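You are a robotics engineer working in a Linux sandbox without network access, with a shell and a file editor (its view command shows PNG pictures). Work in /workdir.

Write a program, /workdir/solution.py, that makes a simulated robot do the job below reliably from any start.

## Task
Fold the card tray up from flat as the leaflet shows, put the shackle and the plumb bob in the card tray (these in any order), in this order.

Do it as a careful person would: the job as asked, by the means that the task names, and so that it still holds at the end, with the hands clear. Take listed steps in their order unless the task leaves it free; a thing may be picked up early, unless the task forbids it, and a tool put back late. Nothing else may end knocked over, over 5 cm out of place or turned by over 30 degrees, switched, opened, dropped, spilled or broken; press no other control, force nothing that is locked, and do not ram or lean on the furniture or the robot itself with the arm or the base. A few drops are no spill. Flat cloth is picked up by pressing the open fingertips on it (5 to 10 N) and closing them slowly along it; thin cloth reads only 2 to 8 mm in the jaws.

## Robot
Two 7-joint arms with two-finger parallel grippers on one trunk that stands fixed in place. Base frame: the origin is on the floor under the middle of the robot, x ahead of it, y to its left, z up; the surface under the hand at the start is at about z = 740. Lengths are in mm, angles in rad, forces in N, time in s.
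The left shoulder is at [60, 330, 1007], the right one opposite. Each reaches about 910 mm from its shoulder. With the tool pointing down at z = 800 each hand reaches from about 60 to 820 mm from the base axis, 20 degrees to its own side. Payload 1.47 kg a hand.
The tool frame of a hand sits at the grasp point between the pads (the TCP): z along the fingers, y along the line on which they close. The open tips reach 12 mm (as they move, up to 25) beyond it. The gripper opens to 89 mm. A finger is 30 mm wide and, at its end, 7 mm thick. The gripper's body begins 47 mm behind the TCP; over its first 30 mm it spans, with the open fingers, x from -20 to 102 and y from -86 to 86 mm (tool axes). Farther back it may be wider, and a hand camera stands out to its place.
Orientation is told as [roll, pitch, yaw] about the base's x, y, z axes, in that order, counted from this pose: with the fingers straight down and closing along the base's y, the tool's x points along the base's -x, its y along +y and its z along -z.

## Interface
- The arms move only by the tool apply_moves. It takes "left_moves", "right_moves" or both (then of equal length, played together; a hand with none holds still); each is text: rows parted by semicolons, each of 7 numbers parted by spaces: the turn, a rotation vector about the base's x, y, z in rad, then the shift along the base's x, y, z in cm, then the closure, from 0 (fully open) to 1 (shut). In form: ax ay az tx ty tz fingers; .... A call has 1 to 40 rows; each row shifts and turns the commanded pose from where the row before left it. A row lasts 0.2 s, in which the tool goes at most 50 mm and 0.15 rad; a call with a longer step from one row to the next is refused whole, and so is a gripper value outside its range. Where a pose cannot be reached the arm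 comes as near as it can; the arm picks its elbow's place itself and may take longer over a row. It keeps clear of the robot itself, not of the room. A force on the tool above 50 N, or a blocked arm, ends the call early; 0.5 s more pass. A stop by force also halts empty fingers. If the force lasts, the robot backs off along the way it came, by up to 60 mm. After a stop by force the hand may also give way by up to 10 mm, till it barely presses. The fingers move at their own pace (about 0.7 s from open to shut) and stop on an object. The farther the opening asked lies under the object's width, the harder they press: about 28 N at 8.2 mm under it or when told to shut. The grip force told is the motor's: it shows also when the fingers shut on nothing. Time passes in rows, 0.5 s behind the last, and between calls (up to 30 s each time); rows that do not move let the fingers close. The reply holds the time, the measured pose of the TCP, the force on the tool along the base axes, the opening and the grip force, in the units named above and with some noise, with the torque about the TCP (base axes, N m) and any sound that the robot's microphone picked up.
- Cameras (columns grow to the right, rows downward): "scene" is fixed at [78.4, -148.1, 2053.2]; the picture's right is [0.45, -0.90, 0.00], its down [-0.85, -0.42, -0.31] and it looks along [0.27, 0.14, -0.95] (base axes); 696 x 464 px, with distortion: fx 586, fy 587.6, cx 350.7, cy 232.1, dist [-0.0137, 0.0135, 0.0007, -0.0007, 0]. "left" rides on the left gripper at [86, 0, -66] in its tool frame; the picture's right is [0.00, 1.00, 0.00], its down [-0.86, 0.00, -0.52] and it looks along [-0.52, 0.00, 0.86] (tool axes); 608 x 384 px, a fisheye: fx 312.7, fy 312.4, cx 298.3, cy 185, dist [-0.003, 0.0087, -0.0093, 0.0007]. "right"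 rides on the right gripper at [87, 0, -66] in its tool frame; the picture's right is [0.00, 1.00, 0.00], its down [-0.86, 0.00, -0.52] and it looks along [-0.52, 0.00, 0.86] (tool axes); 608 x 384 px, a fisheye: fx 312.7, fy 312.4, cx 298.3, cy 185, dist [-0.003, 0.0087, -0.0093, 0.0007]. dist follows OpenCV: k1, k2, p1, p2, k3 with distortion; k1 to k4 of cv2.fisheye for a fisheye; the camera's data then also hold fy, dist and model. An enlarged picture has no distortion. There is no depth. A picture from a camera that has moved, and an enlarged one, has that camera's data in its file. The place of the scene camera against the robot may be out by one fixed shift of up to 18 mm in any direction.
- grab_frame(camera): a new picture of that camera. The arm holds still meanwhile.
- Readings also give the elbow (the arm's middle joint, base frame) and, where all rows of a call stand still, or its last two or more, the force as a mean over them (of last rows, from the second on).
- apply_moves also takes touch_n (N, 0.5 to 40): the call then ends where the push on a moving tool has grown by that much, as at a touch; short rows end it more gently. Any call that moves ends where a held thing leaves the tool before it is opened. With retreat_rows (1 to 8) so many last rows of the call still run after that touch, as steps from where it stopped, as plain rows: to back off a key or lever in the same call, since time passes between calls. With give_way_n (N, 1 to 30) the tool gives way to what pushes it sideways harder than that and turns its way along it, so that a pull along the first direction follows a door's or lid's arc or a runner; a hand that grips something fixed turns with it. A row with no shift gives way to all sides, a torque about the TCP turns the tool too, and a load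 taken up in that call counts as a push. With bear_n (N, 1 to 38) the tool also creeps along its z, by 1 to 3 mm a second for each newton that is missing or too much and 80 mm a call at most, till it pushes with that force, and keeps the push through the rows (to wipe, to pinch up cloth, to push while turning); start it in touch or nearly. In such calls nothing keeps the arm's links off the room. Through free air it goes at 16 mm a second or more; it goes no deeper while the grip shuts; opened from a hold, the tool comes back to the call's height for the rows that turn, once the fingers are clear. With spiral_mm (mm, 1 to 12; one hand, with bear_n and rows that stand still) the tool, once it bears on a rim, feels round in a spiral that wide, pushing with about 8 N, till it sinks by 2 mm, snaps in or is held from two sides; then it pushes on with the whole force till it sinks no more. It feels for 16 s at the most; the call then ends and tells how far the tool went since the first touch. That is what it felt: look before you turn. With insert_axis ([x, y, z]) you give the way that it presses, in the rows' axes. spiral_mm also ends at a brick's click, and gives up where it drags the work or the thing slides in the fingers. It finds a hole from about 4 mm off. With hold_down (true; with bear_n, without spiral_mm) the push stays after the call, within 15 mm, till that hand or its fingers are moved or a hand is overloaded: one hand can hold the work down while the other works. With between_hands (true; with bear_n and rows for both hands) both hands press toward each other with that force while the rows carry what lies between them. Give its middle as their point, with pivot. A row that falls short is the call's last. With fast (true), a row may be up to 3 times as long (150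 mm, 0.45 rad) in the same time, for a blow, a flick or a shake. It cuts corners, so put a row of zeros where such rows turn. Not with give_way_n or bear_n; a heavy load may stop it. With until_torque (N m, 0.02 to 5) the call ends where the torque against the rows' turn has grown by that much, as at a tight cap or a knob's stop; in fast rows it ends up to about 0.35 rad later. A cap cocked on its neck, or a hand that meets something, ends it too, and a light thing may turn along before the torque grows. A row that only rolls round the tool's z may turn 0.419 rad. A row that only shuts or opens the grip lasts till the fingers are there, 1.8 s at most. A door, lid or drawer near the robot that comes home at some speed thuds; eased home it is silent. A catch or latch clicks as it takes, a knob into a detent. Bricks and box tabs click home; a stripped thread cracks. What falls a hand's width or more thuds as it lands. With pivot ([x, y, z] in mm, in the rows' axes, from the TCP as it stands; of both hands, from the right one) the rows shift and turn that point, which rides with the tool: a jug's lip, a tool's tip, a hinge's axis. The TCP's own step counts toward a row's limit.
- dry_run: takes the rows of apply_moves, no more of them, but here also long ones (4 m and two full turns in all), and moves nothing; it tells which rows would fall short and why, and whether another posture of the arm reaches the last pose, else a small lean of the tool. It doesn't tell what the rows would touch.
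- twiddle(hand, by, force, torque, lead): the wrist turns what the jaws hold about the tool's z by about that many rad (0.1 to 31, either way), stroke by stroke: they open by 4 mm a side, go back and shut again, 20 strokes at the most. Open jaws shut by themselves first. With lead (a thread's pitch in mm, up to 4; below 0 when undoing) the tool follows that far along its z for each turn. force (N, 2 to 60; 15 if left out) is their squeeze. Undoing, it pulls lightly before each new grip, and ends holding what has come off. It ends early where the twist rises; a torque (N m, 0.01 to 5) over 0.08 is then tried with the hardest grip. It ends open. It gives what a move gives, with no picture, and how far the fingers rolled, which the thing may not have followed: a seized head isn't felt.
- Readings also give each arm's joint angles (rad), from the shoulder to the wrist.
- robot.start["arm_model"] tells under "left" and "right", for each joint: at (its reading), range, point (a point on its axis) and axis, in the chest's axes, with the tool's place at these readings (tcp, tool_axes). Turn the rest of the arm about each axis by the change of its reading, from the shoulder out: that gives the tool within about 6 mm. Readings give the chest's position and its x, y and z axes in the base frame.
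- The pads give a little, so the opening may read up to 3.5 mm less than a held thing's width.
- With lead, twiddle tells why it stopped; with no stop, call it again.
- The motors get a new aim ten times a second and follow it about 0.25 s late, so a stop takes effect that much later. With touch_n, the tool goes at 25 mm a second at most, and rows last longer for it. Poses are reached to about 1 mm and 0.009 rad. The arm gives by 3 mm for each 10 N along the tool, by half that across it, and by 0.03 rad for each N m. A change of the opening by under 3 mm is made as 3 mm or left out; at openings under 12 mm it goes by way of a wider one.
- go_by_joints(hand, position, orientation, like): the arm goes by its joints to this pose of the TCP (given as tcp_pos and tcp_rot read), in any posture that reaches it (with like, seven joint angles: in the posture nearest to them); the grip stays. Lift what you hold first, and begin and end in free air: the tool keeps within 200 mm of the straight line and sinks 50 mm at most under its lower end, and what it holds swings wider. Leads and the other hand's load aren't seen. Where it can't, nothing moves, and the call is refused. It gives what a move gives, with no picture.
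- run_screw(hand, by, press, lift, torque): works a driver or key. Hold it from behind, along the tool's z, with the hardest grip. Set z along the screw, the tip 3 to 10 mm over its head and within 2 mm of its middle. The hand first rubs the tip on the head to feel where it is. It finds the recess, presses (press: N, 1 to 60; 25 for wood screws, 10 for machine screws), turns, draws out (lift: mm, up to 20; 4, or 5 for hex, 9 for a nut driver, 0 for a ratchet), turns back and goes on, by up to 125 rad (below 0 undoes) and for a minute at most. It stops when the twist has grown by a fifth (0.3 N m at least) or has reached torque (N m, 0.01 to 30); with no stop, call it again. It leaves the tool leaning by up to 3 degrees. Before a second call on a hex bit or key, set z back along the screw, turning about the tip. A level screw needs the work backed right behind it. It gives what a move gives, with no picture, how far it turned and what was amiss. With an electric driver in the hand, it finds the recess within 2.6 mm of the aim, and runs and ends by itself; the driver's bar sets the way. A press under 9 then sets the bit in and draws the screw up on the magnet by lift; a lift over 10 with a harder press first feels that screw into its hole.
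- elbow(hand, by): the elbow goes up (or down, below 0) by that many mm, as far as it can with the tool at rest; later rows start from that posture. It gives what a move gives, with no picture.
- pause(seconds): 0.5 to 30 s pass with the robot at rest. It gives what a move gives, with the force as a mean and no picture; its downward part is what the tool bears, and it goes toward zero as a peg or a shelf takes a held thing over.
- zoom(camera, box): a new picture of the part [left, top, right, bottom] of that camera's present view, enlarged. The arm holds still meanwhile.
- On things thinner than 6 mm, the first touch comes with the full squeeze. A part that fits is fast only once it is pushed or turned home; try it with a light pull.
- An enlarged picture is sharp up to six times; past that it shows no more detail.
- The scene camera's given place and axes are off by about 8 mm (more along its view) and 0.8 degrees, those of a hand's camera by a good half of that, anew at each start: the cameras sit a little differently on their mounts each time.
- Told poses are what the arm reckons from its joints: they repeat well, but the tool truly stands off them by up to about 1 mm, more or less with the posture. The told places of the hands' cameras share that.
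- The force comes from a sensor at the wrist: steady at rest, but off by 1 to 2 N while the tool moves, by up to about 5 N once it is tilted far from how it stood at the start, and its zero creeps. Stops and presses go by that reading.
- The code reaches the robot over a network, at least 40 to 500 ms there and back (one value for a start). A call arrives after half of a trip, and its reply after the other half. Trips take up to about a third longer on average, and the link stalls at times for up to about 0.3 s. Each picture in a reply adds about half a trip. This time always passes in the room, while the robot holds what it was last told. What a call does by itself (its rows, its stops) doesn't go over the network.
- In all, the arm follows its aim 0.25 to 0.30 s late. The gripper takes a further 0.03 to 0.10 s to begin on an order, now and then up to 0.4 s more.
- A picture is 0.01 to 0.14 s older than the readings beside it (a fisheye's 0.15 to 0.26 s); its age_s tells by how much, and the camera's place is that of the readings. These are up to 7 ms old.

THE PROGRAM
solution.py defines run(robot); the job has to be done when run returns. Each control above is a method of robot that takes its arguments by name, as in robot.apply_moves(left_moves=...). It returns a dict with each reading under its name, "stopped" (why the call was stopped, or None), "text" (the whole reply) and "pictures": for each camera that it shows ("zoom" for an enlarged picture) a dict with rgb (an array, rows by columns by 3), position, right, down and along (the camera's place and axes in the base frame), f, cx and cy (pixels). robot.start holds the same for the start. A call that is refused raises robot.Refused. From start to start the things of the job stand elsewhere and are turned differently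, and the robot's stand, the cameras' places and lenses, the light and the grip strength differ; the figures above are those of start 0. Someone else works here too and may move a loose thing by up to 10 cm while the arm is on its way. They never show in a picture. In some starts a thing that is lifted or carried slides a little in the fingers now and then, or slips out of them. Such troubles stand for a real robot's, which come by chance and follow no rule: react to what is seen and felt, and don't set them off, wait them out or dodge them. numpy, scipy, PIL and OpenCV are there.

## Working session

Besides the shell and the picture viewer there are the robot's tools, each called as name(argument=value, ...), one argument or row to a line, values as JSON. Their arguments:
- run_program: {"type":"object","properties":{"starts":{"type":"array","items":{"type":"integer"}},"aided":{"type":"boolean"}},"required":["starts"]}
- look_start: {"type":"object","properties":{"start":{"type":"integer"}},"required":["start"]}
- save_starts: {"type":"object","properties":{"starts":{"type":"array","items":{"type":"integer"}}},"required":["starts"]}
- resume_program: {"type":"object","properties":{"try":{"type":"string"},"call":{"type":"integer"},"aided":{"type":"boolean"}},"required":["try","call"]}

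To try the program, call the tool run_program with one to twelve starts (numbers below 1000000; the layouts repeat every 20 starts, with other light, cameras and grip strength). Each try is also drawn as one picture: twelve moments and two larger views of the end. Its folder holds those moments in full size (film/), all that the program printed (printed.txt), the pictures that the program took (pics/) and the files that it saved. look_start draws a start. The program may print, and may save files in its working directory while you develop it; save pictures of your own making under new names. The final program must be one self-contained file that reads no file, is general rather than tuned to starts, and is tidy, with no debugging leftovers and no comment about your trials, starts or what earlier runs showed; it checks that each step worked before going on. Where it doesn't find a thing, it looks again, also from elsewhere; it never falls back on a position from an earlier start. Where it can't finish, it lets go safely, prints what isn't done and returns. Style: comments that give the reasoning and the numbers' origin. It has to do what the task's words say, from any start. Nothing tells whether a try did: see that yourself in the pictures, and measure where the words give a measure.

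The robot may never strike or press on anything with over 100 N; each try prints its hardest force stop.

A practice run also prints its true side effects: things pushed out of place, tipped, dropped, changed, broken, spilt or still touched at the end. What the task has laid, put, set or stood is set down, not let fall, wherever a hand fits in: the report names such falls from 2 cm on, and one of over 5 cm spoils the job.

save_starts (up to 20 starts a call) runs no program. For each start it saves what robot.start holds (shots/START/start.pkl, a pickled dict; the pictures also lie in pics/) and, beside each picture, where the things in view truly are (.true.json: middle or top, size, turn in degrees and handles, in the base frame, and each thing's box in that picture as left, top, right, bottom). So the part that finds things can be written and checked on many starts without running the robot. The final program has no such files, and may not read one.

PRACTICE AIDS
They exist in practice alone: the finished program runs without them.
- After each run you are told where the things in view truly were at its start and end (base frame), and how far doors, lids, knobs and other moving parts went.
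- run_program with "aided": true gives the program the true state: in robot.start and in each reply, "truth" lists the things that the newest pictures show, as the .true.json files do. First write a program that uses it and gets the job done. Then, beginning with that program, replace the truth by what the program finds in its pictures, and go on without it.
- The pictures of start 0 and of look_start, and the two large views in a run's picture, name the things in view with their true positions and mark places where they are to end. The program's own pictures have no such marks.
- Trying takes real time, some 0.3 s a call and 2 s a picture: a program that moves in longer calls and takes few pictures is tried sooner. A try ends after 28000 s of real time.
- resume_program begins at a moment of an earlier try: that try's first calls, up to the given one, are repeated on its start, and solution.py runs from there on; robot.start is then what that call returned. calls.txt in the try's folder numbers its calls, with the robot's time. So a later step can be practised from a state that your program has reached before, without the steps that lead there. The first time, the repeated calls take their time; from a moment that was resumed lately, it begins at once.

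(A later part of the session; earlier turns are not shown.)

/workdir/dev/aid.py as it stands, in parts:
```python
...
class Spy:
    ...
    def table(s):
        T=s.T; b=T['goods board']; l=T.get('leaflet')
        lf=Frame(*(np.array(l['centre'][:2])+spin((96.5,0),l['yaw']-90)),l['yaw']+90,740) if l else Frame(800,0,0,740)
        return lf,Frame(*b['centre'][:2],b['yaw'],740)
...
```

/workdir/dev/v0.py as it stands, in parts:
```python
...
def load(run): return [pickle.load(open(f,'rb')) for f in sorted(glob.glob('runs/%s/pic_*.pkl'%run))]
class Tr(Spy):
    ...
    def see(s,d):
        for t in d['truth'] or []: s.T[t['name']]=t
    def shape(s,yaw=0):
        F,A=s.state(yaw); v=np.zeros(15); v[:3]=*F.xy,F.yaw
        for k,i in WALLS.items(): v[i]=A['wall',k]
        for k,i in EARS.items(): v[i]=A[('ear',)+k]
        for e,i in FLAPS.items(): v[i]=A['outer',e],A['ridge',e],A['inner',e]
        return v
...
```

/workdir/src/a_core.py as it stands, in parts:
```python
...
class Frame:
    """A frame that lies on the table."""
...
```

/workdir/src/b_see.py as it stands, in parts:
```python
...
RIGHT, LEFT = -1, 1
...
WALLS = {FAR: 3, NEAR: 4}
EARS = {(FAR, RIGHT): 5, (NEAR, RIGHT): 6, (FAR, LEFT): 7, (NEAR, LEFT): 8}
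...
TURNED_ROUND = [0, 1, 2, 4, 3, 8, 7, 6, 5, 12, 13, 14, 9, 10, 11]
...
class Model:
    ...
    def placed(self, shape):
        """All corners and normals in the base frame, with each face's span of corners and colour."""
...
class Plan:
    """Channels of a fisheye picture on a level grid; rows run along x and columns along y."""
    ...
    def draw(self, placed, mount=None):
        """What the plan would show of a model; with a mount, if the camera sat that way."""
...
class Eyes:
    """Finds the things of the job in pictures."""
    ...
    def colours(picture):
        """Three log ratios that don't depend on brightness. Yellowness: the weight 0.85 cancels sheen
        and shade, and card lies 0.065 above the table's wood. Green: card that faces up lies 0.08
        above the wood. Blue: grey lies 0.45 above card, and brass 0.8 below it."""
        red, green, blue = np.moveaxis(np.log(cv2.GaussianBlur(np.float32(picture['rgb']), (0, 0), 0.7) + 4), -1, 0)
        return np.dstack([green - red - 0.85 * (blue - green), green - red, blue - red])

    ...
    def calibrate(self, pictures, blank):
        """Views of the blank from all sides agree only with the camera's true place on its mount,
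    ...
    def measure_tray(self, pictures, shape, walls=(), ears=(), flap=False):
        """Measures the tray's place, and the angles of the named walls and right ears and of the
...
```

```bash
cd /workdir; cat src/c_plan.py src/d_fold.py
```

```text
# ---------------------------------------------------------------------------------------------
# Where on the table to work

def along_outline(corners, spacing):
    corners = np.asarray(corners, float)
    return np.vstack([np.linspace(a, b, int(np.linalg.norm(b - a) / spacing) + 1, endpoint=False)
                      for a, b in zip(corners, np.roll(corners, -1, 0))])


QUARTER = np.array([(104.5, 85), (101, 113), (87, 138), (58, 138), (51, 193)])
HALF = np.vstack([QUARTER, QUARTER[::-1] * [-1, 1]])
OUTLINE = along_outline(np.vstack([HALF, -HALF]), 22)
NOTCH = np.array([54., 138.])     # the inside corner between an ear's end and the flap's side


class Table:
    """What limits the room on the table. Places are arrays (..., 3) of x, y and yaw."""

    def __init__(self, edge, leaflet, board):
        self.edge = edge          # x of the near edge
        self.leaflet = leaflet    # a frame on the leaflet's foot whose x points into it
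        self.board = board

    @staticmethod
    def spots(places, points):
        return places[..., None, :2] + spin(points, places[..., None, 2])

    def off_leaflet(self, places, points):
        return -spin(self.spots(places, points) - self.leaflet.xy, -self.leaflet.yaw)[..., 0].max(-1)

    def off_board(self, places, points):
        out = np.abs(spin(self.spots(places, points) - self.board.xy, -self.board.yaw)) - BOARD_HALF
        return (np.linalg.norm(np.maximum(out, 0), axis=-1) + np.minimum(out.max(-1), 0)).min(-1)

    def off_edge(self, places, points):
        return self.spots(places, points)[..., 0].min(-1) - self.edge

    def off_shoulder(self, places, points, shoulder=LEFT_SHOULDER):
        return np.linalg.norm(self.spots(places, points) - shoulder, axis=-1).min(-1)

    def room_for_walls(self, places):
        """The least room to spare while the long walls are folded."""
        return np.min([
            self.off_board(places, OUTLINE) - 12,
            self.off_leaflet(places, OUTLINE) - 20,
            self.off_leaflet(places, [(172, -20), (172, 50)]),    # knuckle of the hand at the far wall
            self.off_edge(places, [(-80, 0)]) - 8,                # the near wall is pressed on here
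            self.off_shoulder(places, [(-187, 0), (-235, -65)]) - 190,    # right wrist past the left arm
            REACH - self.off_shoulder(places, [(205, 85)]),       # left wrist, leaning out at the far wall
            REACH - self.off_shoulder(places, [(0, 0)], RIGHT_SHOULDER),
        ], 0)

    def room_for_ends(self, places):
        """The least room to spare while the right end is folded and the tray is turned round."""
        sweep = spin((0, 200), np.arange(0, 200, 8.))
        return np.min([
            self.off_board(places, sweep) - 12,
            self.off_board(places, [(-20, -225), (0, -225), (20, -225)]) - 10,    # finger past the flap
            self.off_leaflet(places, [(176, -150), (135, 0)]),    # hand camera at the far ear
            self.off_edge(places, [(-WALL_HINGE, -EAR_HINGE), (-WALL_HINGE, EAR_HINGE)]) - 5,
            REACH - END_HINGE - self.off_shoulder(places, [(0, 0)], RIGHT_SHOULDER),
            self.off_shoulder(places, [(-116, -114)], RIGHT_SHOULDER) - 395,      # right elbow at the near ear
        ], 0)

    def best_place(self, needed, wanted=None):
        """The place with 10 mm to spare for what is needed (and for what is wanted, if that can be
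        had too) that lies nearest to where both arms move most freely."""
        places = np.stack(np.meshgrid(np.arange(300., 600, 5), np.arange(0., 300, 5), np.arange(-16., 17, 4)), -1)
        places = places.reshape(-1, 3)
        cost = (((places - (440, 150, 4)) / (30, 40, 5)) ** 2).sum(1) + np.minimum(needed(places) - 10, 0) ** 2
        if wanted:
            cost += np.minimum(np.minimum(wanted(places) - 10, 0) ** 2 / 4, 20)
        return places[cost.argmin()]

    def lack_for_fingers(self, places, side):
        """The summed squares of the room that is missing for two fingers in the blank's notches."""
        left = (NOTCH + 14) * (side, 1)
        to_left, to_right = self.off_shoulder(places, [left]), self.off_shoulder(places, [-left], RIGHT_SHOULDER)
        room = [self.off_board(places, [left, -left]) - 30, (self.off_leaflet(places, [left, -left]) - 45) * 2,
                (self.off_edge(places, [left, -left]) - 20) / 10,
                (to_left - 255) * 2, (to_right - 330) / 2, REACH - 35 - to_left, REACH - 35 - to_right]
        return (np.minimum(room, 0) ** 2).sum(0)

    def way_to(self, start, goal):
        """Plans three legs from start to goal (either way round: the blank's ends are alike) that
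        keep off the board, the leaflet and the table's edge. Gives the side of the notch that the
        left hand takes, and the places as far as that side serves."""
        random = np.random.default_rng(0)
        choices = []
        for turn in wrap(goal[2] - start[2] + np.array([0., 180.])):
            if abs(turn) > 140:
                continue
            ways = np.repeat(np.linspace(np.r_[start[:2], goal[2] - turn], goal, 4)[None], 2000, 0)
            ways[1:, 1:3, :2] += random.normal(size=(1999, 2, 2)) * random.uniform(0, 70, (1999, 1, 1))
            ways[1:, 1:3, 2] = goal[2] - turn + turn * np.sort(random.uniform(-0.4, 1.4, (1999, 2))).clip(0, 1)
            legs, steps = np.linspace(ways[:, :-1], ways[:, 1:], 5, axis=2), np.diff(ways, axis=1)
            room = [self.off_board(legs, OUTLINE) - 20, self.off_leaflet(legs, OUTLINE) - 20,
                    self.off_edge(legs, [(0, 0)]) - 55]
            common = (np.minimum(room, 0) ** 2).sum((0, 2, 3)) / 3 + np.linalg.norm(steps, axis=-1).sum(1)
            # In a turn the fingers have to push on the flaps' sides: they would slip past an ear.
            own = {side: self.lack_for_fingers(legs, side).max(-1) + 1e6 * (side * steps[..., 2] < -3) for side in (1, -1)}
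            for sides in itertools.product((1, -1), repeat=3):
                changes = np.flatnonzero(np.diff(sides))
                cost = common + sum(own[side][:, leg] for leg, side in enumerate(sides)) + 250 * len(changes)
                choices.append((cost.min(), sides[0], ways[cost.argmin(), :np.r_[changes, 2][0] + 2]))
        return min(choices, key=lambda choice: choice[0])[1:]


# ---------------------------------------------------------------------------------------------
# Folding
#
# A crease is springy up to about 15 degrees and keeps about 0.6 of what it is bent beyond that,
# a little more when it is held there. So each panel is bent well past its angle. One shut hand
# always pins the card to the table while the other works, and fingers push with their pads or
# shut against each other, because an open finger curls when it is pushed on its back.

HIGH = 150.                       # TCP height that clears a standing end flap (105 mm)
LOW = 100.                        # and one that clears the walls (52 mm)


class Folder:
    """The single moves of the folding. Each begins and ends with both hands in the air."""

    def __init__(self, arms):
        self.arms = arms

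    def park_left(self, tray):
        self.arms.travel(left=np.r_[360., tray.xy[1] + 300, tray.z + 230, LEFT_YAW, 0, 0, 0])

    def come_over(self, hand, tray, pose, height=HIGH):
        """From the air to 60 mm over a pose, by way of a height that clears the card."""
        self.arms.travel(**{hand: [changed(pose, max(60, tray.z + height - pose[2])), changed(pose, 60)]})

    def pin(self, hand, tray, x, y, yaw, lean, gap=0., force=PIN_FORCE):
        # A leaning tip hangs lower with its corner, which is 12 mm from its middle at most.
        pose = tray.pose((x, y, CARD + 4 + 12 * sin(np.hypot(*lean))), yaw, lean, gap)
        self.come_over(hand, tray, pose)
        self.arms.move(**{hand: [changed(pose, 10), pose]}, step=25, rest=1)
        self.arms.press([hand], 12)
        self.arms.lean_on(hand, force)

    def let_go(self, tray, height=HIGH):
        self.arms.rise(HANDS, tray.z + height)
        self.park_left(tray)

    def slide(self, tray, table, goal):
        """Slides the flat blank to the goal. Fingertips on top of it grip it hardly better than the
        table does, so they stand on the table in two opposite notches of its outline."""
        def finger(hand, place, play, z):
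            along, across = abs(cos(place[2])), abs(sin(place[2]))
            # Shut fingers are 30 by 16 mm at the card's height.
            spot = (NOTCH + play + (8 * along + 15 * across, 15 * along + 8 * across)) * (side, 1)
            spot, yaw = (spot, LEFT_YAW) if hand == 'left' else (-spot, WALL_YAW)
            return Frame(*place, tray.z).pose((*spot, z), yaw - place[2])

        def sliding(hand, place, play):
            pose = finger(hand, place, play, floor[hand])
            return changed(pose, -0.6 if pose[0] > table.edge + 15 else 0.6)    # not to catch the table's edge

        arms = self.arms
        side, way = table.way_to(np.r_[tray.xy, tray.yaw], goal)
        for hand in HANDS[::-1]:
            self.come_over(hand, tray, finger(hand, way[0], 7, 0), LOW)
        arms.move(*[finger(hand, way[0], 7, 8) for hand in HANDS], step=25, rest=1)
        floor = {}
        for hand in HANDS:
            pose = finger(hand, way[0], 7, 0)
            touched = arms.move(**{hand: changed(pose, -4)}, step=3, touch_n=3)
            floor[hand] = arms.aim[hand][2] - pose[2] if touched else 0.
            if floor[hand] > 1.5:
                raise Failed('a finger came down on the blank')
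            arms.move(**{hand: changed(pose, floor[hand] + 0.5)})
        places = [way[0]] + [place for a, b in zip(way, way[1:]) for place in np.linspace(a, b, 9)[1:]]
        arms.move(*[sliding(hand, way[0], 1.2) for hand in HANDS], step=3)
        arms.move(*[[sliding(hand, place, 1.2) for place in places] for hand in HANDS], step=10, rest=1)
        arms.move(*[sliding(hand, way[-1], 5) for hand in HANDS], step=4)
        self.let_go(tray, LOW)
        return way[-1]

    def bite(self, hand, pose_at, outward, force):
        """Slides a pad that rests on the table against the card's edge till it bears with that
        force. Gives how much farther in than planned that is; the pad gives about 1 mm for each N."""
        idle, extra = self.arms.force(hand)[:2], 0.
        for _ in range(5):
            self.arms.move(**{hand: pose_at(extra)}, step=4, rest=3)
            lack = force - (self.arms.force(hand)[:2] - idle) @ outward
            if abs(lack) < 1:
                break
            extra += np.clip(0.9 * lack, -2, 3)
        if lack > force / 2:
            raise Failed('the pad did not meet the edge of the card')
        return extra

    def crease_near_wall(self, tray, harder):
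        """No finger gets under flat card. So the right hand pins the near wall, and the left pad
        presses on the blank's far edge and swings the whole blank up by friction. The near wall
        then stands about 20 degrees off the table."""
        def pad(x, z, lean=8):
            return tray.pose((x, 0, z), LEFT_YAW, (lean, 0), 44, side=(1, 0))

        def swung(angle, squeeze):
            radius = 2 * WALL_HINGE + WALL - 0.5 - squeeze
            return pad(radius * cos(angle) - WALL_HINGE, floor + radius * sin(angle), 8 + 0.3 * angle)

        arms = self.arms
        self.pin('right', tray, -80, 0, WALL_YAW, (-15, 0))
        self.come_over('left', tray, pad(113, 7))
        arms.move(left=pad(113, 7), step=25, rest=1)
        floor = 7 - arms.feel_table('left', pad(113, 7)) - 0.3
        extra = self.bite('left', lambda more: swung(0, 5 + more), spin((1, 0), tray.yaw), 5 + harder)
        arms.move(left=[swung(angle, by + extra) for angle, by in ((3, 6), (8, 9), (15, 10))], step=6)
        arms.move(left=[swung(angle, by + extra) for angle, by in ((25, 10), (35, 9), (45, 8), (55, 7), (66, 7))],
                  step=12, rest=3)
        arms.move(left=[swung(*at) for at in ((50, 8), (35, 6), (20, 4), (10, 0), (8, -12))], step=15)
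        self.let_go(tray)

    def crease_far_wall(self, tray):
        """The left hand pins the far wall, and the right pad goes under the raised near wall and
        swings the blank up the other way."""
        def pad(x, z):
            return tray.pose((x, 0, z), WALL_YAW, (-20, 0), 44, side=(-1, 0))

        def swung(angle, squeeze):
            # The near wall's edge leads the floor by 8 degrees and rests 15 mm up the pad.
            radius = 156 - squeeze
            return pad(WALL_HINGE - radius * cos(angle + 8) + 15 * sin(20),
                       CARD / 2 + radius * sin(angle + 8) - 15 * cos(20))

        self.come_over('right', tray, pad(-114, 8))
        self.pin('left', tray, 82, 0, LEFT_YAW, (24, 12))
        self.arms.move(right=pad(-114, 8), step=25, rest=1)
        self.arms.move(right=[swung(*at) for at in ((0, 3), (5, 4), (15, 5), (25, 5))], step=6)
        self.arms.move(right=[swung(angle, 5) for angle in (35, 45, 55, 62)], step=12, rest=3)
        self.arms.move(right=[swung(*at) for at in ((50, 8), (35, 6), (20, 4), (10, 0), (8, -12))], step=15)
        self.let_go(tray)

    def raise_wall(self, tray, side, seconds):
        """A shut finger turns a creased long wall over onto the floor (160 degrees) and bears on
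        it; it then springs back to about upright. The finger's back slopes by 23 degrees, so
        that lean sets it plumb. Each hand also leans to its own side to keep off the other arm."""
        worker, yaw, lean = ('left', LEFT_YAW, (23, 22)) if side == FAR else ('right', WALL_YAW, (-27, -14))

        def finger(x, z):
            return tray.pose((side * x, 0, z), yaw, lean, side=(-side, 0), back=TIP)

        def turned(angle):
            if angle <= 85:       # the finger's back pushes the wall's edge
                return finger(WALL_HINGE - 3.5 + WALL * cos(angle), max(13, WALL * sin(angle) - 12))
            # Past upright the tip rides on the wall's outer face, 38 mm from the hinge.
            return finger(WALL_HINGE + 38 * cos(angle) + 1.5 * sin(angle), 4.5 + 38 * sin(angle) - 1.5 * cos(angle))

        if side == FAR:
            self.pin('right', tray, -14, -5, WALL_YAW, (-24, 0))
            self.come_over(worker, tray, finger(114, 13))
        else:
            self.come_over(worker, tray, finger(114, 13))
            self.pin('left', tray, 14, 5, LEFT_YAW, (10, 22))
        self.arms.move(**{worker: finger(114, 13)}, step=25)
        self.arms.move(**{worker: [turned(angle) for angle in (25, 40, 55, 70, 85, 100, 115, 130, 145, 150)]}, step=8)
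        self.arms.move(**{worker: self.arms.aim[worker]}, rest=int(seconds * 5), bear_n=20)
        self.arms.move(**{worker: [turned(140), turned(120), finger(56, 42), finger(75, 48), finger(80, 90)]}, step=10)
        self.let_go(tray)

    def pin_for_end(self, tray):
        self.pin('left', tray, 0, 44, LEFT_YAW, (0, 12), 44, 30)

    def turn_ear_in(self, tray, side, top):
        """A shut finger sweeps an ear of the right end round to `top` degrees, from where it
        springs back to about square. It pushes low, 31 mm from the hinge, or the wall would tip."""
        def turned(angle, z=12):
            off = CARD / 2 + TIP * abs(sin(angle)) + 15 * abs(cos(angle))    # the tip is 30 mm wide
            point = (side * (WALL_HINGE - 31 * sin(angle) + off * cos(angle)),
                     -(EAR_HINGE + 31 * cos(angle) + off * sin(angle)), z)
            # A lean toward the robot as well would stretch the wrist out straight.
            return tray.pose(point, END_YAW, (max(0, 7 * side * cos(angle)), -22))

        entry = tray.pose((side * 116, -114, 12), END_YAW, (0, -22))    # clear of an ear that stands out
        self.come_over('right', tray, entry, LOW)
        self.arms.move(right=entry, step=25)
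        self.arms.move(right=[turned(angle) for angle in np.linspace(0, top, 12)], step=10, rest=10)
        self.arms.move(right=[turned(angle) for angle in np.linspace(top, 80, 7)] + [turned(80, 80)], step=15)

    def raise_flap(self, tray, harder):
        """A pad curls the flat flap's end up by friction, goes under it, and stands the flap up."""
        def pad(y, z, lean):
            return tray.pose((0, -y, z), END_YAW, (0, -lean), 44, side=(0, -1))

        def curled(angle, squeeze):
            radius = 50.5 - squeeze
            return pad(BLANK_END - 50.5 + radius * cos(angle), floor + radius * sin(angle), 8)

        self.come_over('right', tray, pad(200, 9, 8))
        self.arms.move(right=pad(200, 9, 8), step=25, rest=1)
        floor = 9 - self.arms.feel_table('right', pad(200, 9, 8), 14) - 0.3
        extra = self.bite('right', lambda more: curled(0, 3.5 + more), spin((0, -1), tray.yaw), 4.5 + harder)
        for angle, by in ((6, 4.5), (15, 6), (30, 7), (45, 7), (58, 7)):
            self.arms.move(right=curled(angle, by + extra), step=4)
        self.arms.move(right=[curled(45, 5), curled(30, 2), curled(20, -8), pad(198, 4, 20)], step=8)
        over = ((183, 4), (177, 14), (167, 28), (152, 44), (130, 62), (105, 77), (85, 84), (68, 83), (55, 74), (47, 58))
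        self.arms.move(right=[pad(y, z, 20) for y, z in over], step=8, rest=2)
        back = ((55, 76), (70, 88), (100, 92), (130, 88), (160, 85), (165, 115))
        self.arms.move(right=[pad(y, z, 20) for y, z in back], step=15)

    def crease_ridge(self, tray):
        """Shut fingers hold the outer wall up and wipe the narrow ridge panel over. Left to itself
        the next crease would take all of the bend, and the tabs would hang over their slots."""
        def finger(y, z, lean):
            return tray.pose((0, -y, z), END_YAW, (0, -lean), side=(0, 1), back=TIP)

        self.arms.travel(right=finger(160, 110, 24))
        self.arms.move(right=finger(150, 40, 24), step=25)
        wipe = ((120, 40, 24), (100, 44, 24), (92, 52, 24), (88, 57, 24), (84, 57, 22), (81, 55, 18),
                (79, 52, 14), (77, 50, 10), (76, 47, 6), (76, 45, 4))
        self.arms.move(right=[finger(*at) for at in wipe], step=6, rest=4)
        pressed = self.arms.force('right')[2]
        self.arms.move(right=[finger(*at) for at in ((80, 58, 15), (95, 58, 22), (135, 55, 24), (150, 75, 28))], step=10)
        return pressed

    @staticmethod
    def astride(tray, y, z, lean, gap):
        """The right hand astride the right end wall, its outer pad at y."""
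        return tray.pose((0, -y, z), END_YAW, (0, -lean), gap, side=(0, -1))

    def roll_over(self, tray):
        """One finger turns the inner wall over and down while the other keeps the outer wall up."""
        def inner(y, z, lean):
            return tray.pose((0, -y, z), END_YAW, (0, -lean), 40, side=(0, 1), back=TIP)

        self.arms.move(right=inner(150, 80, 30), rest=2)
        over = ((115, 80, 30), (90, 82, 30), (68, 78, 30), (55, 70, 26), (47, 57, 15))
        self.arms.move(right=[inner(*at) for at in over], step=8)
        down = ((92, 38, 8, 38), (91, 28, 4, 34), (91, 10, 0, 28))
        self.arms.move(right=[self.astride(tray, *at) for at in down], step=5, rest=1)

    def straddle(self, tray):
        """From the air to where roll_over ends, for an end wall that stays folded by itself."""
        self.come_over('right', tray, self.astride(tray, 96, 10, 0, 34))
        self.arms.move(right=[self.astride(tray, *at) for at in ((96, 24, 0, 34), (93, 10, 0, 28))], step=8, rest=1)

    def latch(self, tray):
        """The hand rises as it shuts, so the pad lifts the tabs over the floor instead of wedging
        them. Sinking again with a light grip it draws them into the slots. Tells if they clicked."""
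        arms, before = self.arms, self.arms.clicks
        for y, z, gap in ((91, 11, 25), (91, 14, 21), (91, 18, 17), (91, 22, 13), (90.5, 26, 9), (90.5, 27, 5.5)):
            arms.move(right=self.astride(tray, y, z, 0, gap), step=1.5, rest=2)
        for z in (16, 12, 8, 5, 2, -1, -4):       # the last of these only bend the arm
            arms.move(right=self.astride(tray, 90.5, z, 0, 5.5), step=2, rest=2)
            if arms.clicks > before or arms.force('right')[2] > 28:
                break
        arms.move(right=self.astride(tray, 90.5, 14, 0, 5.5), step=4)
        self.leave_wall(tray, LOW)
        return arms.clicks > before

    def square_ridge(self, tray):
        """The tabs click with the ridge still 10 degrees up; shut fingers press it level."""
        pose = tray.pose((0, -END_HINGE + 4.5, 58), END_YAW)
        self.arms.move(right=changed(pose, 15), rest=4)
        self.arms.move(right=pose, step=8, rest=1)
        for force in (10, 17, 24):
            self.arms.press(['right'], force)

    def carry(self, tray, grip, place):
        """Lifts the tray a little by the wall that the right hand is astride of, and sets it down
        at the place. The creases are far stiffer than the card is heavy."""
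        arms = self.arms
        arms.move(right=grip, step=2, rest=4)
        if not 1 < arms.gap('right') < 14:
            raise Failed('the fingers did not close on the wall')
        held_at = spin(grip[:2] - tray.xy, -tray.yaw)
        way = np.linspace(np.r_[tray.xy, tray.yaw], place, 25)
        poses = [np.r_[at[:2] + spin(held_at, at[2]), grip[2] + 10, grip[3] + at[2] - tray.yaw, grip[4:]] for at in way]
        arms.move(right=poses[0], step=5)
        arms.move(right=poses, rest=2)
        arms.move(right=changed(poses[-1], -10), step=3, rest=1)
        self.leave_wall(tray, LOW)

    def shift(self, tray, place):
        """Moves the tray by its far wall, which is the first to stand."""
        grip = tray.pose((WALL_HINGE, 0, 18), WALL_YAW, gap=40)
        self.come_over('right', tray, grip)
        self.arms.move(right=grip, step=10)
        self.carry(tray, changed(grip, gap=0), place)

    def turn_round(self, tray, place):
        """Sets the tray down at the place with its finished right end to the left."""
        self.straddle(tray)
        self.arms.move(right=self.astride(tray, 90.5, 12, 0, 16), step=2, rest=2)
        self.carry(tray, self.astride(tray, 88, 12, 0, 5), place + (0, 0, 180))

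    def leave_wall(self, tray, height):
        self.arms.move(right=changed(self.arms.aim['right'], gap=34), rest=3)
        self.arms.rise(['right'], tray.z + height)
```

```bash
cd /workdir; cat src/e_load.py; echo ------; cat dev/r.py; echo ------; cat dev/aid.py; echo -----; cat dev/v0.py dev/v1.py dev/v2.py; echo ----; cat dev/sim.py; cat dev/edges.py; cat mk
```

```text
# ---------------------------------------------------------------------------------------------
# Loading

CARRY = 72.                       # a carried thing's height: 20 mm over the tray's walls


class Loader:
    """Takes a thing with the right hand and sets it down in the tray."""

    def __init__(self, arms):
        self.arms = arms

    @staticmethod
    def grip(kind, at):
        """The pose that holds a thing across its middle with the tips 2.5 mm over what it lies on.
        Of the two yaws that do so, this one is farther from the ends of the wrist's range."""
        yaw = wrap(at.yaw + 130, 180) - 130
        return at.pose((0, 0, 2.5), yaw - at.yaw, gap=kind.width)

    def hover(self, kind, at):
        """Comes to where the hand's camera has the thing in the middle of its picture."""
        pose = changed(self.grip(kind, at), 75, OPEN)
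        self.arms.swing('right', changed(pose, 60))
        self.arms.travel(right=pose)

    def take(self, kind, at):
        arms = self.arms
        pose = changed(self.grip(kind, at), gap=kind.width + 22)
        arms.move(right=changed(pose, 32), step=25, rest=1)
        if arms.move(right=pose, step=5, touch_n=6):
            raise Failed('a finger met something beside the ' + kind.name)
        arms.move(right=changed(pose, gap=kind.width - 14), rest=4)
        if abs(arms.gap('right') - kind.width + 2) > 6:
            raise Failed('the fingers did not close on the ' + kind.name)

    def put(self, kind, at, tray, half):
        """Carries the held thing to the left (1) or right (-1) half of the tray."""
        arms = self.arms
        held = arms.aim['right']
        yaw = wrap(tray.yaw + 130, 180) - 130
        facing = np.sign(cos(at.yaw + yaw - held[3] - tray.yaw))
        half = half or facing * kind.head
        # The fingers' backs slope outward, so the hand leans in to keep them off the end wall.
        down = tray.pose((facing * kind.offset, half * kind.berth, CARD + 2.5), yaw - tray.yaw,
                         (0, -half * kind.lean), kind.width)
        down = changed(down, gap=held[6])
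        lifted = changed(held, CARRY - (at.z - tray.z))
        # First toward the robot, then along the table: that way passes in front of the leaflet.
        # The hand turns only over the tray, where that can't take its elbow outward.
        over = changed(down, CARRY - CARD)
        way = [np.r_[min(lifted[0], down[0]), lifted[1:]], np.r_[over[:3], lifted[3:]], over]
        arms.carrying = True
        try:
            arms.move(right=lifted, step=15)
            arms.move(right=way, step=30, rest=1)
            arms.move(right=changed(down, 24), step=10)
            arms.move(right=changed(down, -6), step=3, touch_n=3)
        finally:
            arms.carrying = False
        sank = arms.aim['right'][2] - down[2]
        arms.move(right=changed(arms.aim['right'], gap=kind.width + 8), rest=3)
        arms.rise(['right'], tray.z + HIGH)
        return half, sank


------
from types import SimpleNamespace as NS
KINDS=[NS(name='shackle',width=45,head=-1,offset=-3,berth=21,lean=0),NS(name='plumb bob',width=28,head=0,offset=9,berth=38,lean=8)]
def look(S,arms,tray,tag):
    for cam,lean in(((10,0,320),(-19,0)),((120,-100,260),(0,0))):
        arms.travel(right=view(np.r_[tray.xy+cam[:2],cam[2]],-180,lean,tray.z)); S.grab_frame(camera='right')
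    S.say(tag); return S.state()
def run(robot):
    S=Spy(robot); arms=Arms(S); do=Folder(arms)
    try: job(S,arms,do)
    except Failed as e: S.say('FAILED '+str(e)[:150])
def job(S,arms,do):
    edge=EDGES[np.linalg.norm(EDGES[:,:2]-S.start['right_tcp_pos'][:2],axis=1).argmin(),2]
    arms.swing('left',np.r_[360,420,1050,LEFT_YAW,0,0,0.]); do.park_left(Frame(400,200,0,740))
    for y,yaw in((67,-90),(-27,-270)):
        arms.swing('right',np.r_[470,y,1070,yaw,0,0,OPEN]); S.pause(seconds=.5); S.grab_frame(camera='right')
    tray,A=S.state()
    for yaw in(-255,-180,-105,-30):
        arms.travel(right=np.r_[max(tray.xy[0],400),min(tray.xy[1],170),740+280,yaw,0,0,OPEN]); S.grab_frame(camera='right')
    lf,board=S.table(); table=Table(edge,lf,board)
    tray,A=look(S,arms,tray,'seen')
    goal=table.best_place(table.room_for_walls,table.room_for_ends); print('goal',goal,table.room_for_walls(goal).round(),table.room_for_ends(goal).round(),'leaflet',lf.xy)
    do.slide(tray,table,goal); tray,A=look(S,arms,Frame(*goal,740),'slid')
    if np.abs(np.r_[tray.xy,tray.yaw]-goal).max()>7: raise Failed('slide')
    do.crease_near_wall(tray,0); tray,A=look(S,arms,tray,'near')
    do.crease_far_wall(tray); tray,A=look(S,arms,tray,'far')
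    do.raise_wall(tray,FAR,15); tray,A=look(S,arms,tray,'farup')
    do.raise_wall(tray,NEAR,15); tray,A=look(S,arms,tray,'nearup')
    goal=table.best_place(table.room_for_ends)
    if table.room_for_ends(np.r_[tray.xy,tray.yaw])<0: do.shift(tray,goal); tray,A=look(S,arms,Frame(*goal,740),'shifted')
    for end in range(2):
        do.pin_for_end(tray)
        for side in(FAR,NEAR): do.turn_ear_in(tray,side,160)
        do.let_go(tray); tray,A=look(S,arms,tray,'ears')
        do.pin_for_end(tray); do.raise_flap(tray,0); do.let_go(tray); tray,A=look(S,arms,tray,'flap')
        do.pin_for_end(tray); f=do.crease_ridge(tray); S.say('ridge %.0fN'%f)
        do.roll_over(tray); ok=do.latch(tray); S.say('latch %d'%ok)
        if not ok: do.straddle(tray); ok=do.latch(tray); S.say('latch %d'%ok)
        do.square_ridge(tray); do.let_go(tray); tray,A=look(S,arms,tray,'end')
        if not ok: raise Failed('no click')
        if end==0: do.turn_round(tray,goal); tray,A=look(S,arms,Frame(*goal,740),'turned')
    L=Loader(arms); half=0
    for k in KINDS:
        arms.swing('right',np.r_[max(board.xy[0],400),board.xy[1]+50,970,-270,0,0,OPEN]); S.pause(seconds=.5); S.grab_frame(camera='right')
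        t=S.T[k.name]
        if k.head: at=Frame(*(t['centre'][:2]+spin((0,0),t['yaw'])),t['yaw']+90,749)
        else: at=Frame(*(t['centre'][:2]+spin((7,0),t['yaw'])),t['yaw'],749)
        L.hover(k,at); S.grab_frame(camera='right'); L.take(k,at); g=arms.gap('right'); half,sank=L.put(k,at,tray,-half)
        tray,A=look(S,arms,tray,'put gap %.1f sank %.1f'%(g,sank)); print(spin(S.T[k.name]['centre'][:2]-tray.xy,-tray.yaw),S.T[k.name]['centre'][2])
------


import pickle, time
np.set_printoptions(precision=1,suppress=True,linewidth=200)
class Spy:
    """logs calls, keeps truth"""
    def __init__(s,r):
        s.r=r; s.start=r.start; s.Refused=r.Refused; s.T={}; s.n=0; s.last=r.start; s.note(r.start,'start'); s.J={h:[] for h in HANDS}
    def note(s,rep,name):
        open('log.txt','a').write('=== %d %s\n'%(s.n,name)+rep.get('text','')+'\n')
        for t in rep.get('truth') or []: s.T[t['name']]=t
        if 'left_tcp_pos' in rep: s.last=rep
        if rep.get('pictures') and name!='start':
            for k,p in rep['pictures'].items(): pickle.dump(dict(pic=p,truth=rep.get('truth'),read={k:v for k,v in s.last.items() if k not in('pictures','truth','text')}),open('pic_%03d.pkl'%s.n,'wb'))
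        return rep
    def __getattr__(s,k):
        def f(**kw):
            s.n+=1; rep=s.note(getattr(s.r,k)(**kw),k)
            if 'left_tcp_pos' in rep:
                for h in HANDS: s.J[h].append(list(rep[h+'_joint angles'])+[rep[h+'_elbow'][1]])
            return rep
        return f
    def state(s,yaw=0.):
        T=s.T; c=T['card tray']; own=c['yaw']
        a,b=[T.get('card tray %s outer wall'%e) for e in('left','right')]
        if a and b:
            d=np.array(b['pivot'])-a['pivot']; o=np.degrees(np.arctan2(d[1],d[0]))
            if abs(wrap(o-own))<1 and np.linalg.norm((np.array(b['pivot'])+a['pivot'])[:2]/2-c['centre'][:2])<1.5: own=own+wrap(o-own)/2
        flip=abs(wrap(own-90-yaw))>90
        E={1:'left' if flip else 'right',-1:'right' if flip else 'left'}; S={1:'back' if flip else 'front',-1:'front' if flip else 'back'}
        g=lambda n:T['card tray '+n]['now'] if 'card tray '+n in T else 0.
        A={('wall',k):g(S[k]+' wall') for k in S}
        for e in E:
            for k in S: A['ear',k,e]=g(E[e]+' '+S[k]+' ear')
            A['outer',e]=g(E[e]+' outer wall'); A['ridge',e]=g(E[e]+' wall top'); A['inner',e]=g(E[e]+' inner wall')
        return Frame(*c['centre'][:2],wrap(own-90+180*flip),740.),A
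    def say(s,tag):
        F,A=s.state()
        J={h:np.array(s.J[h] or [[0]*8]) for h in HANDS}; s.J={h:[] for h in HANDS}
        print('%d %s @%d,%d/%.0f W%.0f,%.0f'%(s.n,tag,*F.xy,F.yaw,A['wall',1],A['wall',-1]),*['%s:%.0f,%.0f;%.0f,%.0f,%.0f'%('RL'[e>0],A['ear',1,e],A['ear',-1,e],A['outer',e],A['ridge',e],A['inner',e]) for e in(-1,1) if A['ear',1,e]**2+A['outer',e]**2>4],
              *(['J6>%.1f'%J['right'][:,5].min()]*int(J['right'][:,5].min()<.3)+['J4<%.1f'%J['left'][:,3].max()]*int(J['left'][:,3].max()>2.8)+['elb%.0f'%J['right'][:,7].min()]*int(J['right'][:,7].min()<-290)))
    def table(s):
        T=s.T; b=T['goods board']; l=T.get('leaflet')
        lf=Frame(*(np.array(l['centre'][:2])+spin((96.5,0),l['yaw']-90)),l['yaw']+90,740) if l else Frame(800,0,0,740)
        return lf,Frame(*b['centre'][:2],b['yaw'],740)
def view(cam,yaw,lean,z):
    R=tool_axes(yaw,*lean); return np.r_[np.array(cam)+(0,0,z)-R@(87,0,-66),yaw,lean,OPEN]
def look(S,arms,tray,tag):
    for cam,lean in(((0,0,300),(-19,0)),((120,-100,260),(0,0))):
        arms.travel(right=view(np.r_[tray.xy+cam[:2],cam[2]],-180,lean,tray.z)); S.grab_frame(camera='right')
    S.say(tag); return S.state()
-----
import pickle,glob,sys,time,numpy as np,cv2
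cv2.setNumThreads(1)
for f in('src/a_core.py','src/b_see.py','src/c_plan.py','dev/aid.py','dev/edges.py'): exec(open(f).read())
def load(run): return [pickle.load(open(f,'rb')) for f in sorted(glob.glob('runs/%s/pic_*.pkl'%run))]
class Tr(Spy):
    def __init__(s): s.T={}
    def see(s,d):
        for t in d['truth'] or []: s.T[t['name']]=t
    def shape(s,yaw=0):
        F,A=s.state(yaw); v=np.zeros(15); v[:3]=*F.xy,F.yaw
        for k,i in WALLS.items(): v[i]=A['wall',k]
        for k,i in EARS.items(): v[i]=A[('ear',)+k]
        for e,i in FLAPS.items(): v[i]=A['outer',e],A['ridge',e],A['inner',e]
        return v
def show(plans,model,shape):
    return np.vstack([np.hstack([np.uint8(p.seen*p.valid[...,None]*255),np.uint8(p.draw(model.placed(shape))*255)]) for p in plans])
exec(open('dev/v0.py').read())
for run in sys.argv[1:]:
    D=load(run); S=Tr(); [S.see(d) for d in D[:8]]; t=time.time(); E=Eyes(740.)
    b,T=E.survey([d['pic'] for d in D[:2]]); tr=S.shape(b[2]); lf,bo=S.table(); t1=time.time()
    c=E.calibrate([d['pic'] for d in D[:8]],b); t2=time.time()
    m,q=E.measure_tray([d['pic'] for d in D[6:8]],c)
    print(run,'blank',(b-tr)[:3],'board',T.board.xy-bo.xy,'%.0f'%wrap(T.board.yaw-bo.yaw-90,180),'edge',T.edge,EDGES[int(run.split('start')[1])%20,2],'lf %.0f %.0f'%(spin(T.leaflet.xy-lf.xy,-lf.yaw)[0],T.leaflet.yaw-lf.yaw),'| cal',(c-tr)[:3],E.mount,(m-tr)[:3],'%.2f'%q,'%.0f %.0f s'%(t1-t,t2-t1))
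exec(open('dev/v0.py').read())
rows=[]
for run in sys.argv[1:]:
    D=load(run); E=Eyes(740.); P=[d['pic'] for d in D[:2]]
    try: b,T=E.survey(P)
    except Failed as e: print(e)
    rgb=E.mosaic(P,lambda p:np.float32(p['rgb'])); c=E.mosaic(P,E.card_in); col=E.mosaic(P,E.colours); g=ramp(col.seen[...,2]-E.card[2],.12,.25)
    rows.append(np.hstack([np.uint8(rgb.seen),np.uint8(c.seen*255),np.uint8(np.dstack([g]*3)*255)])[::-1,::-1])
cv2.imwrite('v/o.png',np.vstack([np.hstack(rows[i:i+2]) for i in range(0,len(rows),2)])[:,:,::-1])
----
import numpy as np,time,pickle,sys
for f in('src/a_core.py','src/b_see.py','src/c_plan.py','src/d_fold.py','src/e_load.py','dev/edges.py'): exec(open(f).read())
np.set_printoptions(precision=0,suppress=True,linewidth=200)
st=pickle.load(open('shots/0/start.pkl','rb'))
class Fake(Arms):
    def __init__(s):
        s.L={h:Linkage(st,h) for h in HANDS}; s.q={}; s.aim={}; s.clicks=0; s.leaning=None; s.log=[]; s.carrying=False; s.g=8
    def swing(s,hand,pose):
        shoulder, sign = (LEFT_SHOULDER, -1) if hand == 'left' else (RIGHT_SHOULDER, 1)
        b = np.arctan2(*(pose[:2] - shoulder)[::-1])
        s.q[hand]=s.L[hand].posture(pose,np.array([sign*b,0,0,2,0,1.2,sign*(b-np.radians(pose[3]))-np.pi])); s.aim[hand]=pose
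    def take_measured(s,h): pass
    def gap(s,h): return s.g
    def force(s,h): return np.zeros(3)
    def lean_on(s,h,f): pass
    def press(s,*a,**k): pass
    def feel_table(s,hand,pose,depth=0): return 7
    def move(s,left=None,right=None,step=40,rest=0,**o):
        paths={h:np.atleast_2d(p) for h,p in zip(HANDS,(left,right)) if p is not None}
        poses,_=s._rows(paths,40,0)
        for h in paths:
            for p in poses[h]:
                q=s.q[h]
                for k in range(3):
                    P,D=s.L[h].place(q); e=np.r_[(p[:3]-P[7])/300,Rotation.from_matrix(tool_axes(*p[3:6])@D[7:]).as_rotvec()]
                    if np.abs(e).max()<2e-3: break
                    J=np.c_[np.cross(D[:7],P[7]-P[:7])/300,D[:7]]; q=q+J@np.linalg.solve(J.T@J+1e-4*np.eye(6),e)
                s.q[h]=q; s.log.append((h,P[3,1],q[3],q[6],q[2],q[4]))
            s.aim[h]=poses[h][-1]
        return False
    def say(s,tag):
        R=np.array([l[1:] for l in s.log if l[0]=='right']); L=np.array([l[1:] for l in s.log if l[0]=='left'] or [[0,2,0,0,0]]); s.log=[]; o=''
        if R[:,0].min()<-325: o+=' elb%.0f'%R[:,0].min()
        if R[:,1].min()<.6: o+=' R4>%.1f'%R[:,1].min()
        if L[:,1].min()<.6: o+=' L4>%.1f'%L[:,1].min()
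        if L[:,1].max()>2.95: o+=' L4<%.2f'%L[:,1].max()
        if abs(R[:,2]).max()>2.8: o+=' R7 %.2f'%abs(R[:,2]).max()
        if abs(R[:,4]).max()>2.0: o+=' R5 %.2f'%abs(R[:,4]).max()
        if o: print('   ',tag,o,end=';')
Folder.bite=lambda *a:0
def view(cam,yaw,lean,z):
    R=tool_axes(yaw,*lean); return np.r_[np.array(cam)+(0,0,z)-R@(87,0,-66),yaw,lean,OPEN]
D={0:((467,109,45),(432,-198,-53),None),2:((471,99,80),(382,-271,-38),None),3:((572,41,-110),(666,-280,88),None),4:((434,123,94),(509,-175,21),(653,266,-85)),5:((394,151,176),(376,-145,-87),(745,163,-87)),6:((354,-24,-109),(404,-305,132),(691,62,-105)),7:((437,122,173),(469,-264,-51),(804,31,-89)),11:((329,248,-115),(409,-191,-43),(637,274,-103)),12:((402,146,-49),(418,-168,21),(663,239,-78)),16:((415,184,40),(407,-135,-155),(676,98,-101)),1:((533,151,149),(470,-193,2),None)}
for i in map(int,sys.argv[1:]):
    c,b,l=D[i]
    lf=Frame(*(np.array(l[:2])+spin((96.5,0),l[2]-90)),l[2]+90,740) if l else Frame(780,0,0,740)
    T=Table(EDGES[i,2],lf,Frame(*b,740)); A=Fake(); do=Folder(A)
    A.swing('left',np.r_[360,420,1050,LEFT_YAW,0,0,0.])
    def look(tray):
        A.swing('right',view(np.r_[tray.xy+(10,0),320],-180,(-19,0),740)); A.travel(right=view(np.r_[tray.xy+(120,-100),260],-180,(0,0),740))
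    g=T.best_place(T.room_for_walls,T.room_for_ends); e=T.best_place(T.room_for_ends); now=np.array([c[0],c[1],c[2]-90.]); print('\n',i,g,e)
    for k in range(4):
        tray=Frame(*now,740); look(tray); t=time.process_time(); side,w=T.way_to(now,g); print('  ',side,w.ravel(),T.lack_for_fingers(w,side),'%.1fs'%(time.process_time()-t)); now=do.slide(tray,T,g); A.say('slide')
        if np.abs(now-g).max()<1: break
    tray=Frame(*g,740)
    for tag,f in(('near',lambda:do.crease_near_wall(tray,0)),('far',lambda:do.crease_far_wall(tray)),('farup',lambda:do.raise_wall(tray,FAR,1)),('nearup',lambda:do.raise_wall(tray,NEAR,1))): look(tray); f(); A.say(tag)
    if T.room_for_ends(g)<0: look(tray); do.shift(tray,e); A.say('shift'); tray=Frame(*e,740)
    look(tray); do.pin_for_end(tray); do.turn_ear_in(tray,FAR,160); do.turn_ear_in(tray,NEAR,160); do.let_go(tray); A.say('ears')
    look(tray); do.pin_for_end(tray); do.raise_flap(tray,0); do.let_go(tray); A.say('flap')
    look(tray); do.pin_for_end(tray); do.crease_ridge(tray); A.say('ridge'); do.roll_over(tray); A.say('roll'); do.latch(tray); do.square_ridge(tray); do.let_go(tray); A.say('latch')
    look(tray); do.turn_round(tray,e); A.say('turn')
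EDGES=np.array([[403.4, -228.3, 290], [443.2, -131.8, 330], [439.1, -304.0, 215], [492.6, -351.4, 405], [467.1, -244.3, 200], [441.8, -137.7, 220], [401.1, -355.9, 205], [543.3, -318.1, 275], [434.2, -159.2, 285], [413.7, -207.5, 230], [441.6, -139.0, 275], [488.3, -66.6, 195], [433.2, -163.4, 150], [439.6, -144.9, 270], [426.5, -179.1, 270], [485.6, -222.6, 285], [524.1, -86.4, 205], [400.5, -232.3, 250], [378.1, -101.4, 300], [434.5, -159.3, 225]])
#!/bin/bash
cd /workdir; cat "$@" > solution.py; python3 -m py_compile solution.py
```

```bash
cd /workdir; for r in 045_start5 041_start16 041_start11 035_start3 039_start23; do echo $r; ls runs/$r | grep pic_ | sed 's/pic_//;s/.pkl//' | tr '\n' ' '; echo; done; cat runs/045_start5/printed.txt | head -40; ls shots | head -30 | tr '\n' ' '
```

```text
045_start5
005 008 010 012 014 016 018 020 035 037 060 062 078 080 097 099 116 118 137 139 169 171 205 207 219 221 241 243 272 274 315 317 320 323 334 336 339 342 353 355 
041_start16
005 007 009 011 013 015 017 019 028 030 039 041 067 069 085 087 105 107 123 125 145 147 175 177 218 220 231 233 254 256 285 287 321 323 325 
041_start11
005 007 009 011 013 015 017 019 028 030 052 054 069 071 088 090 106 108 
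035_start3
005 007 009 011 013 015 017 019 028 030 053 055 069 071 088 090 105 107 124 126 153 155 180 182 
039_start23
005 007 009 011 013 015 017 019 028 030 039 041 
20 seen @394,151/86 W-0,-0 elb-344
goal [440. 165.   4.] 36.0 11.0 leaflet [648.6 157.9]
37 slid @441,162/3 W-0,0
62 near @439,164/3 W-0,23
80 far @441,165/2 W21,28
99 farup @440,165/2 W96,28 R:-43,0;0,-0,0 L:-43,0;0,-0,0
118 nearup @441,166/2 W96,96 R:-43,-43;0,-0,0 L:-43,-43;0,-0,0
139 ears @442,166/3 W89,88 R:88,90;0,0,0 L:-43,-43;0,-0,0 J6>0.1 elb-294
171 flap @444,166/3 W89,88 R:88,90;47,16,26 L:-43,-43;0,-0,0 elb-314
181 ridge 11N @444,166/3 W88,87 R:88,90;51,38,26 L:-43,-43;1,-0,-0 elb-327
195 latch 1 @445,164/2 W88,88 R:90,90;89,81,98 L:-43,-43;1,-0,-0 elb-344
207 end @445,164/2 W88,88 R:90,90;89,93,86 L:-43,-43;1,-0,-0
221 turned @439,164/4 W88,88 R:-43,-43;1,-0,-0 L:90,90;89,91,88
243 ears @439,164/4 W88,89 R:87,87;1,-0,-0 L:90,90;89,91,88 J6>0.2
274 flap @440,164/4 W88,89 R:87,87;47,10,30 L:90,90;89,91,88 elb-293
284 ridge 11N @440,165/4 W89,89 R:87,87;51,33,31 L:90,90;89,91,88 elb-302
304 latch 1 @440,163/4 W89,89 R:90,90;90,80,99 L:90,90;89,91,88 elb-309
317 end @441,163/4 W89,89 R:90,90;89,92,87 L:90,90;89,91,88
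336 put gap 43.2 sank -0.1 @441,163/4 W89,89 R:90,90;89,92,87 L:90,90;89,91,88 elb-316
[ -1.8 -24.9] 752.0
355 put gap 27.6 sank 1.0 @441,163/4 W89,89 R:90,90;89,92,87 L:90,90;89,91,88 elb-315
[ 2.8 38.9] 755.0
0 1 10 11 12 13 14 15 16 17 18 19 2 3 4 5 6 7 8 9 
```

```bash
cd /workdir; cat > dev/v3.py <<'E'
exec(open('dev/v0.py').read())
rng=np.random.default_rng(0)
def setup(D):
    S=Tr(); [S.see(d) for d in D[:8]]; E=Eyes(740.); tr=S.shape(); lf,bo=S.table(); E.board=Frame(*bo.xy,bo.yaw-90,740)
    P=[d['pic'] for d in D[:8]]
    col=Plan(P[6],E.colours(P[6]),E.mount,tr[:2],220,740,3); ins=col.draw(E.tray_model.placed(tr))[...,0]
    E.card=np.median(col.seen[ins*col.valid>.9],axis=0)
    E.calibrate(P,tr); return S,E
if __name__=='__main__':
  for run in sys.argv[1:]:
    D=load(run); S,E=setup(D); prev=S.shape(); print(run)
    for i in range(8,len(D)-1,2):
        a,b=D[i],D[i+1]
        if abs(a['pic']['position'][2]-1060)>8 or abs(b['pic']['position'][2]-1000)>8: break
        S.see(a);S.see(b); tr=S.shape(); s0=prev.copy(); s0[:3]=tr[:3]+rng.normal(size=3)*(4,4,1.5)
        if abs(tr[12]-prev[12])>40: s0[3:]=prev[TURNED_ROUND][3:]
        for k in (7,8): s0[k]=tr[k]
        walls=[k for k in WALLS if abs(tr[WALLS[k]]-s0[WALLS[k]])>3]; ears=[k for k in WALLS if abs(tr[EARS[k,RIGHT]]-s0[EARS[k,RIGHT]])>10]; flap=bool(np.abs(tr-s0)[9:12].max()>8)
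        t=time.process_time(); m,q=E.measure_tray([a['pic'],b['pic']],s0,walls,ears,flap)
        print(' ',i,'d',(m-tr)[:3],'W',m[3:5],tr[3:5],*(['E',m[5:7],tr[5:7]] if ears else []),*(['F',m[9:12],tr[9:12]] if flap else []),'q %.2f %.0fs'%(q,time.process_time()-t)); prev=tr
E
(python3 dev/v3.py 045_start5 035_start3 > v/a.txt &  python3 dev/v3.py 041_start16 041_start11 > v/b.txt; wait); cat v/a.txt v/b.txt
```

```text
045_start5
  8 d [-0.4 -0.1 -0.1] W [-0. -0.] [-0.  0.] q 0.90 0s
  10 d [-0.5  0.6 -0.2] W [-0. 18.] [-0.2 22.8] q 0.86 0s
  12 d [-1.1  0.1  0.1] W [16.7 17.4] [21.3 28.3] q 0.87 1s
  14 d [-0.5  0.5  0.2] W [95.3 28.3] [95.5 28.3] E [-42.5   0.1] [-43.2   0. ] q 0.86 1s
  16 d [-1.2 -0.3  0.1] W [95.5 96.3] [95.5 95.6] E [-43.2 -42.3] [-43.2 -43.1] q 0.89 1s
  18 d [-1.3 -0.1 -0.1] W [88.4 88.4] [88.8 87.8] E [87.7 89.3] [88.4 89.5] q 0.89 1s
  20 d [-1.3 -0.3 -0.4] W [88.8 87.8] [88.8 87.8] F [46.  11.5 34. ] [47.4 15.6 25.6] q 0.85 1s
  22 d [-1.2  1.1  0.1] W [88.8 87.8] [88.4 88.2] F [90.  81.9 96.7] [89.4 92.8 86.3] q 0.87 1s
  24 d [-1.3  0.4  0.4] W [88.2 88.4] [88.3 88.5] q 0.88 0s
  26 d [-1.1  0.4  0.3] W [88.3 88.5] [88.5 88.6] E [85.9 87.4] [87.4 87.4] q 0.88 1s
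  28 d [-1.9  0.1  0.2] W [88.5 88.6] [88.5 88.6] F [45.5 14.8 28.9] [47.1 10.1 30.5] q 0.84 1s
  30 d [-2.1  0.6  0.2] W [88.5 88.6] [89.4 89.4] F [90.4 75.6 99.5] [89.4 92.4 86.7] q 0.86 1s
035_start3
  8 d [0.8 2.  0.1] W [-0. -0.] [0. 0.] q 0.76 0s
  10 d [ 0.8  1.  -0.1] W [ 0.  20.7] [ 0.6 22.8] q 0.78 0s
  12 d [0.2 2.  0.2] W [14.5 21.6] [20.8 28.4] q 0.79 1s
  14 d [0.6 1.4 0.3] W [95.  28.4] [95.6 28.4] E [-43.   0.] [-43.6   0. ] q 0.82 1s
  16 d [0.4 1.8 0.2] W [95.6 96.1] [95.6 95.9] E [-43.6 -45.3] [-43.5 -44.3] q 0.85 1s
  18 d [-0.4  2.1  0.1] W [88.1 88.7] [88.9 87.9] E [87.1 89. ] [87.3 88.8] q 0.83 1s
  20 d [1.  1.9 0.3] W [88.9 87.9] [88.9 87.9] q 0.82 0s
  22 d [0.1 1.6 0.2] W [88.9 87.9] [88.9 87.9] q 0.81 0s
041_start16
  8 d [-0.6  1.3  0.1] W [-0. -0.] [ 0. -0.] q 0.92 0s
  10 d [-1.1  2.  -0.2] W [ 0. -0.] [0. 0.] q 0.89 0s
  12 d [-1.3  1.7 -0.2] W [ 0. 20.] [ 0.9 23.1] q 0.84 0s
  14 d [-0.5  1.2  0.1] W [16.4 18.9] [21.  29.3] q 0.86 1s
  16 d [-1.3  1.7  0.1] W [95.7 29.3] [95.6 29.3] E [-43.   0.] [-43.4   0. ] q 0.82 1s
  18 d [-2.1  1.3  0.1] W [95.6 95.8] [95.5 95.5] E [-43.4 -42.8] [-43.4 -43.3] q 0.86 1s
  20 d [-1.4  1.3  0.1] W [89.1 88.8] [89.2 88.5] E [86.2 86.2] [88.2 87.8] q 0.84 1s
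  22 d [-1.4  1.1  0.1] W [89.2 88.5] [89.2 88.5] F [43.4 13.7 31.8] [46.7 10.9 28.9] q 0.80 1s
  24 d [-1.7  3.1 -0. ] W [89.2 88.5] [88.8 88.2] F [88.8 75.2 87.1] [89.4 92.4 86.8] q 0.82 1s
  26 d [-1.3  1.2  0.3] W [88.2 88.8] [88.3 88.8] q 0.85 0s
  28 d [-1.5  1.9  0.3] W [88.3 88.8] [88.5 88.9] E [84.7 87. ] [86.4 87.4] q 0.83 1s
  30 d [-1.7  0.9  0.4] W [88.5 88.9] [88.5 88.9] F [43.6  9.8 35.8] [46.6 14.8 25.5] q 0.79 1s
  32 d [-1.8  1.8  0.6] W [88.5 88.9] [89.4 89.4] F [89.5 81.5 88.1] [89.4 92.4 86.7] q 0.82 1s
041_start11
  8 d [-1.4  1.   0.1] W [-0. -0.] [0. 0.] q 0.92 0s
  10 d [-2.2  1.1  0. ] W [ 0.  20.4] [ 0.8 22.9] q 0.88 0s
  12 d [-1.9  0.6  0. ] W [15.7 27.8] [21.3 28.9] q 0.90 1s
  14 d [-1.6  0.9  0.2] W [94.9 28.9] [95.6 28.9] E [-42.8   0.1] [-43.1   0.1] q 0.87 1s
  16 d [-1.3  0.7  0.2] W [95.6 96.1] [95.5 95.5] E [-43.1 -45. ] [-43.1 -42.9] q 0.87 1s
```

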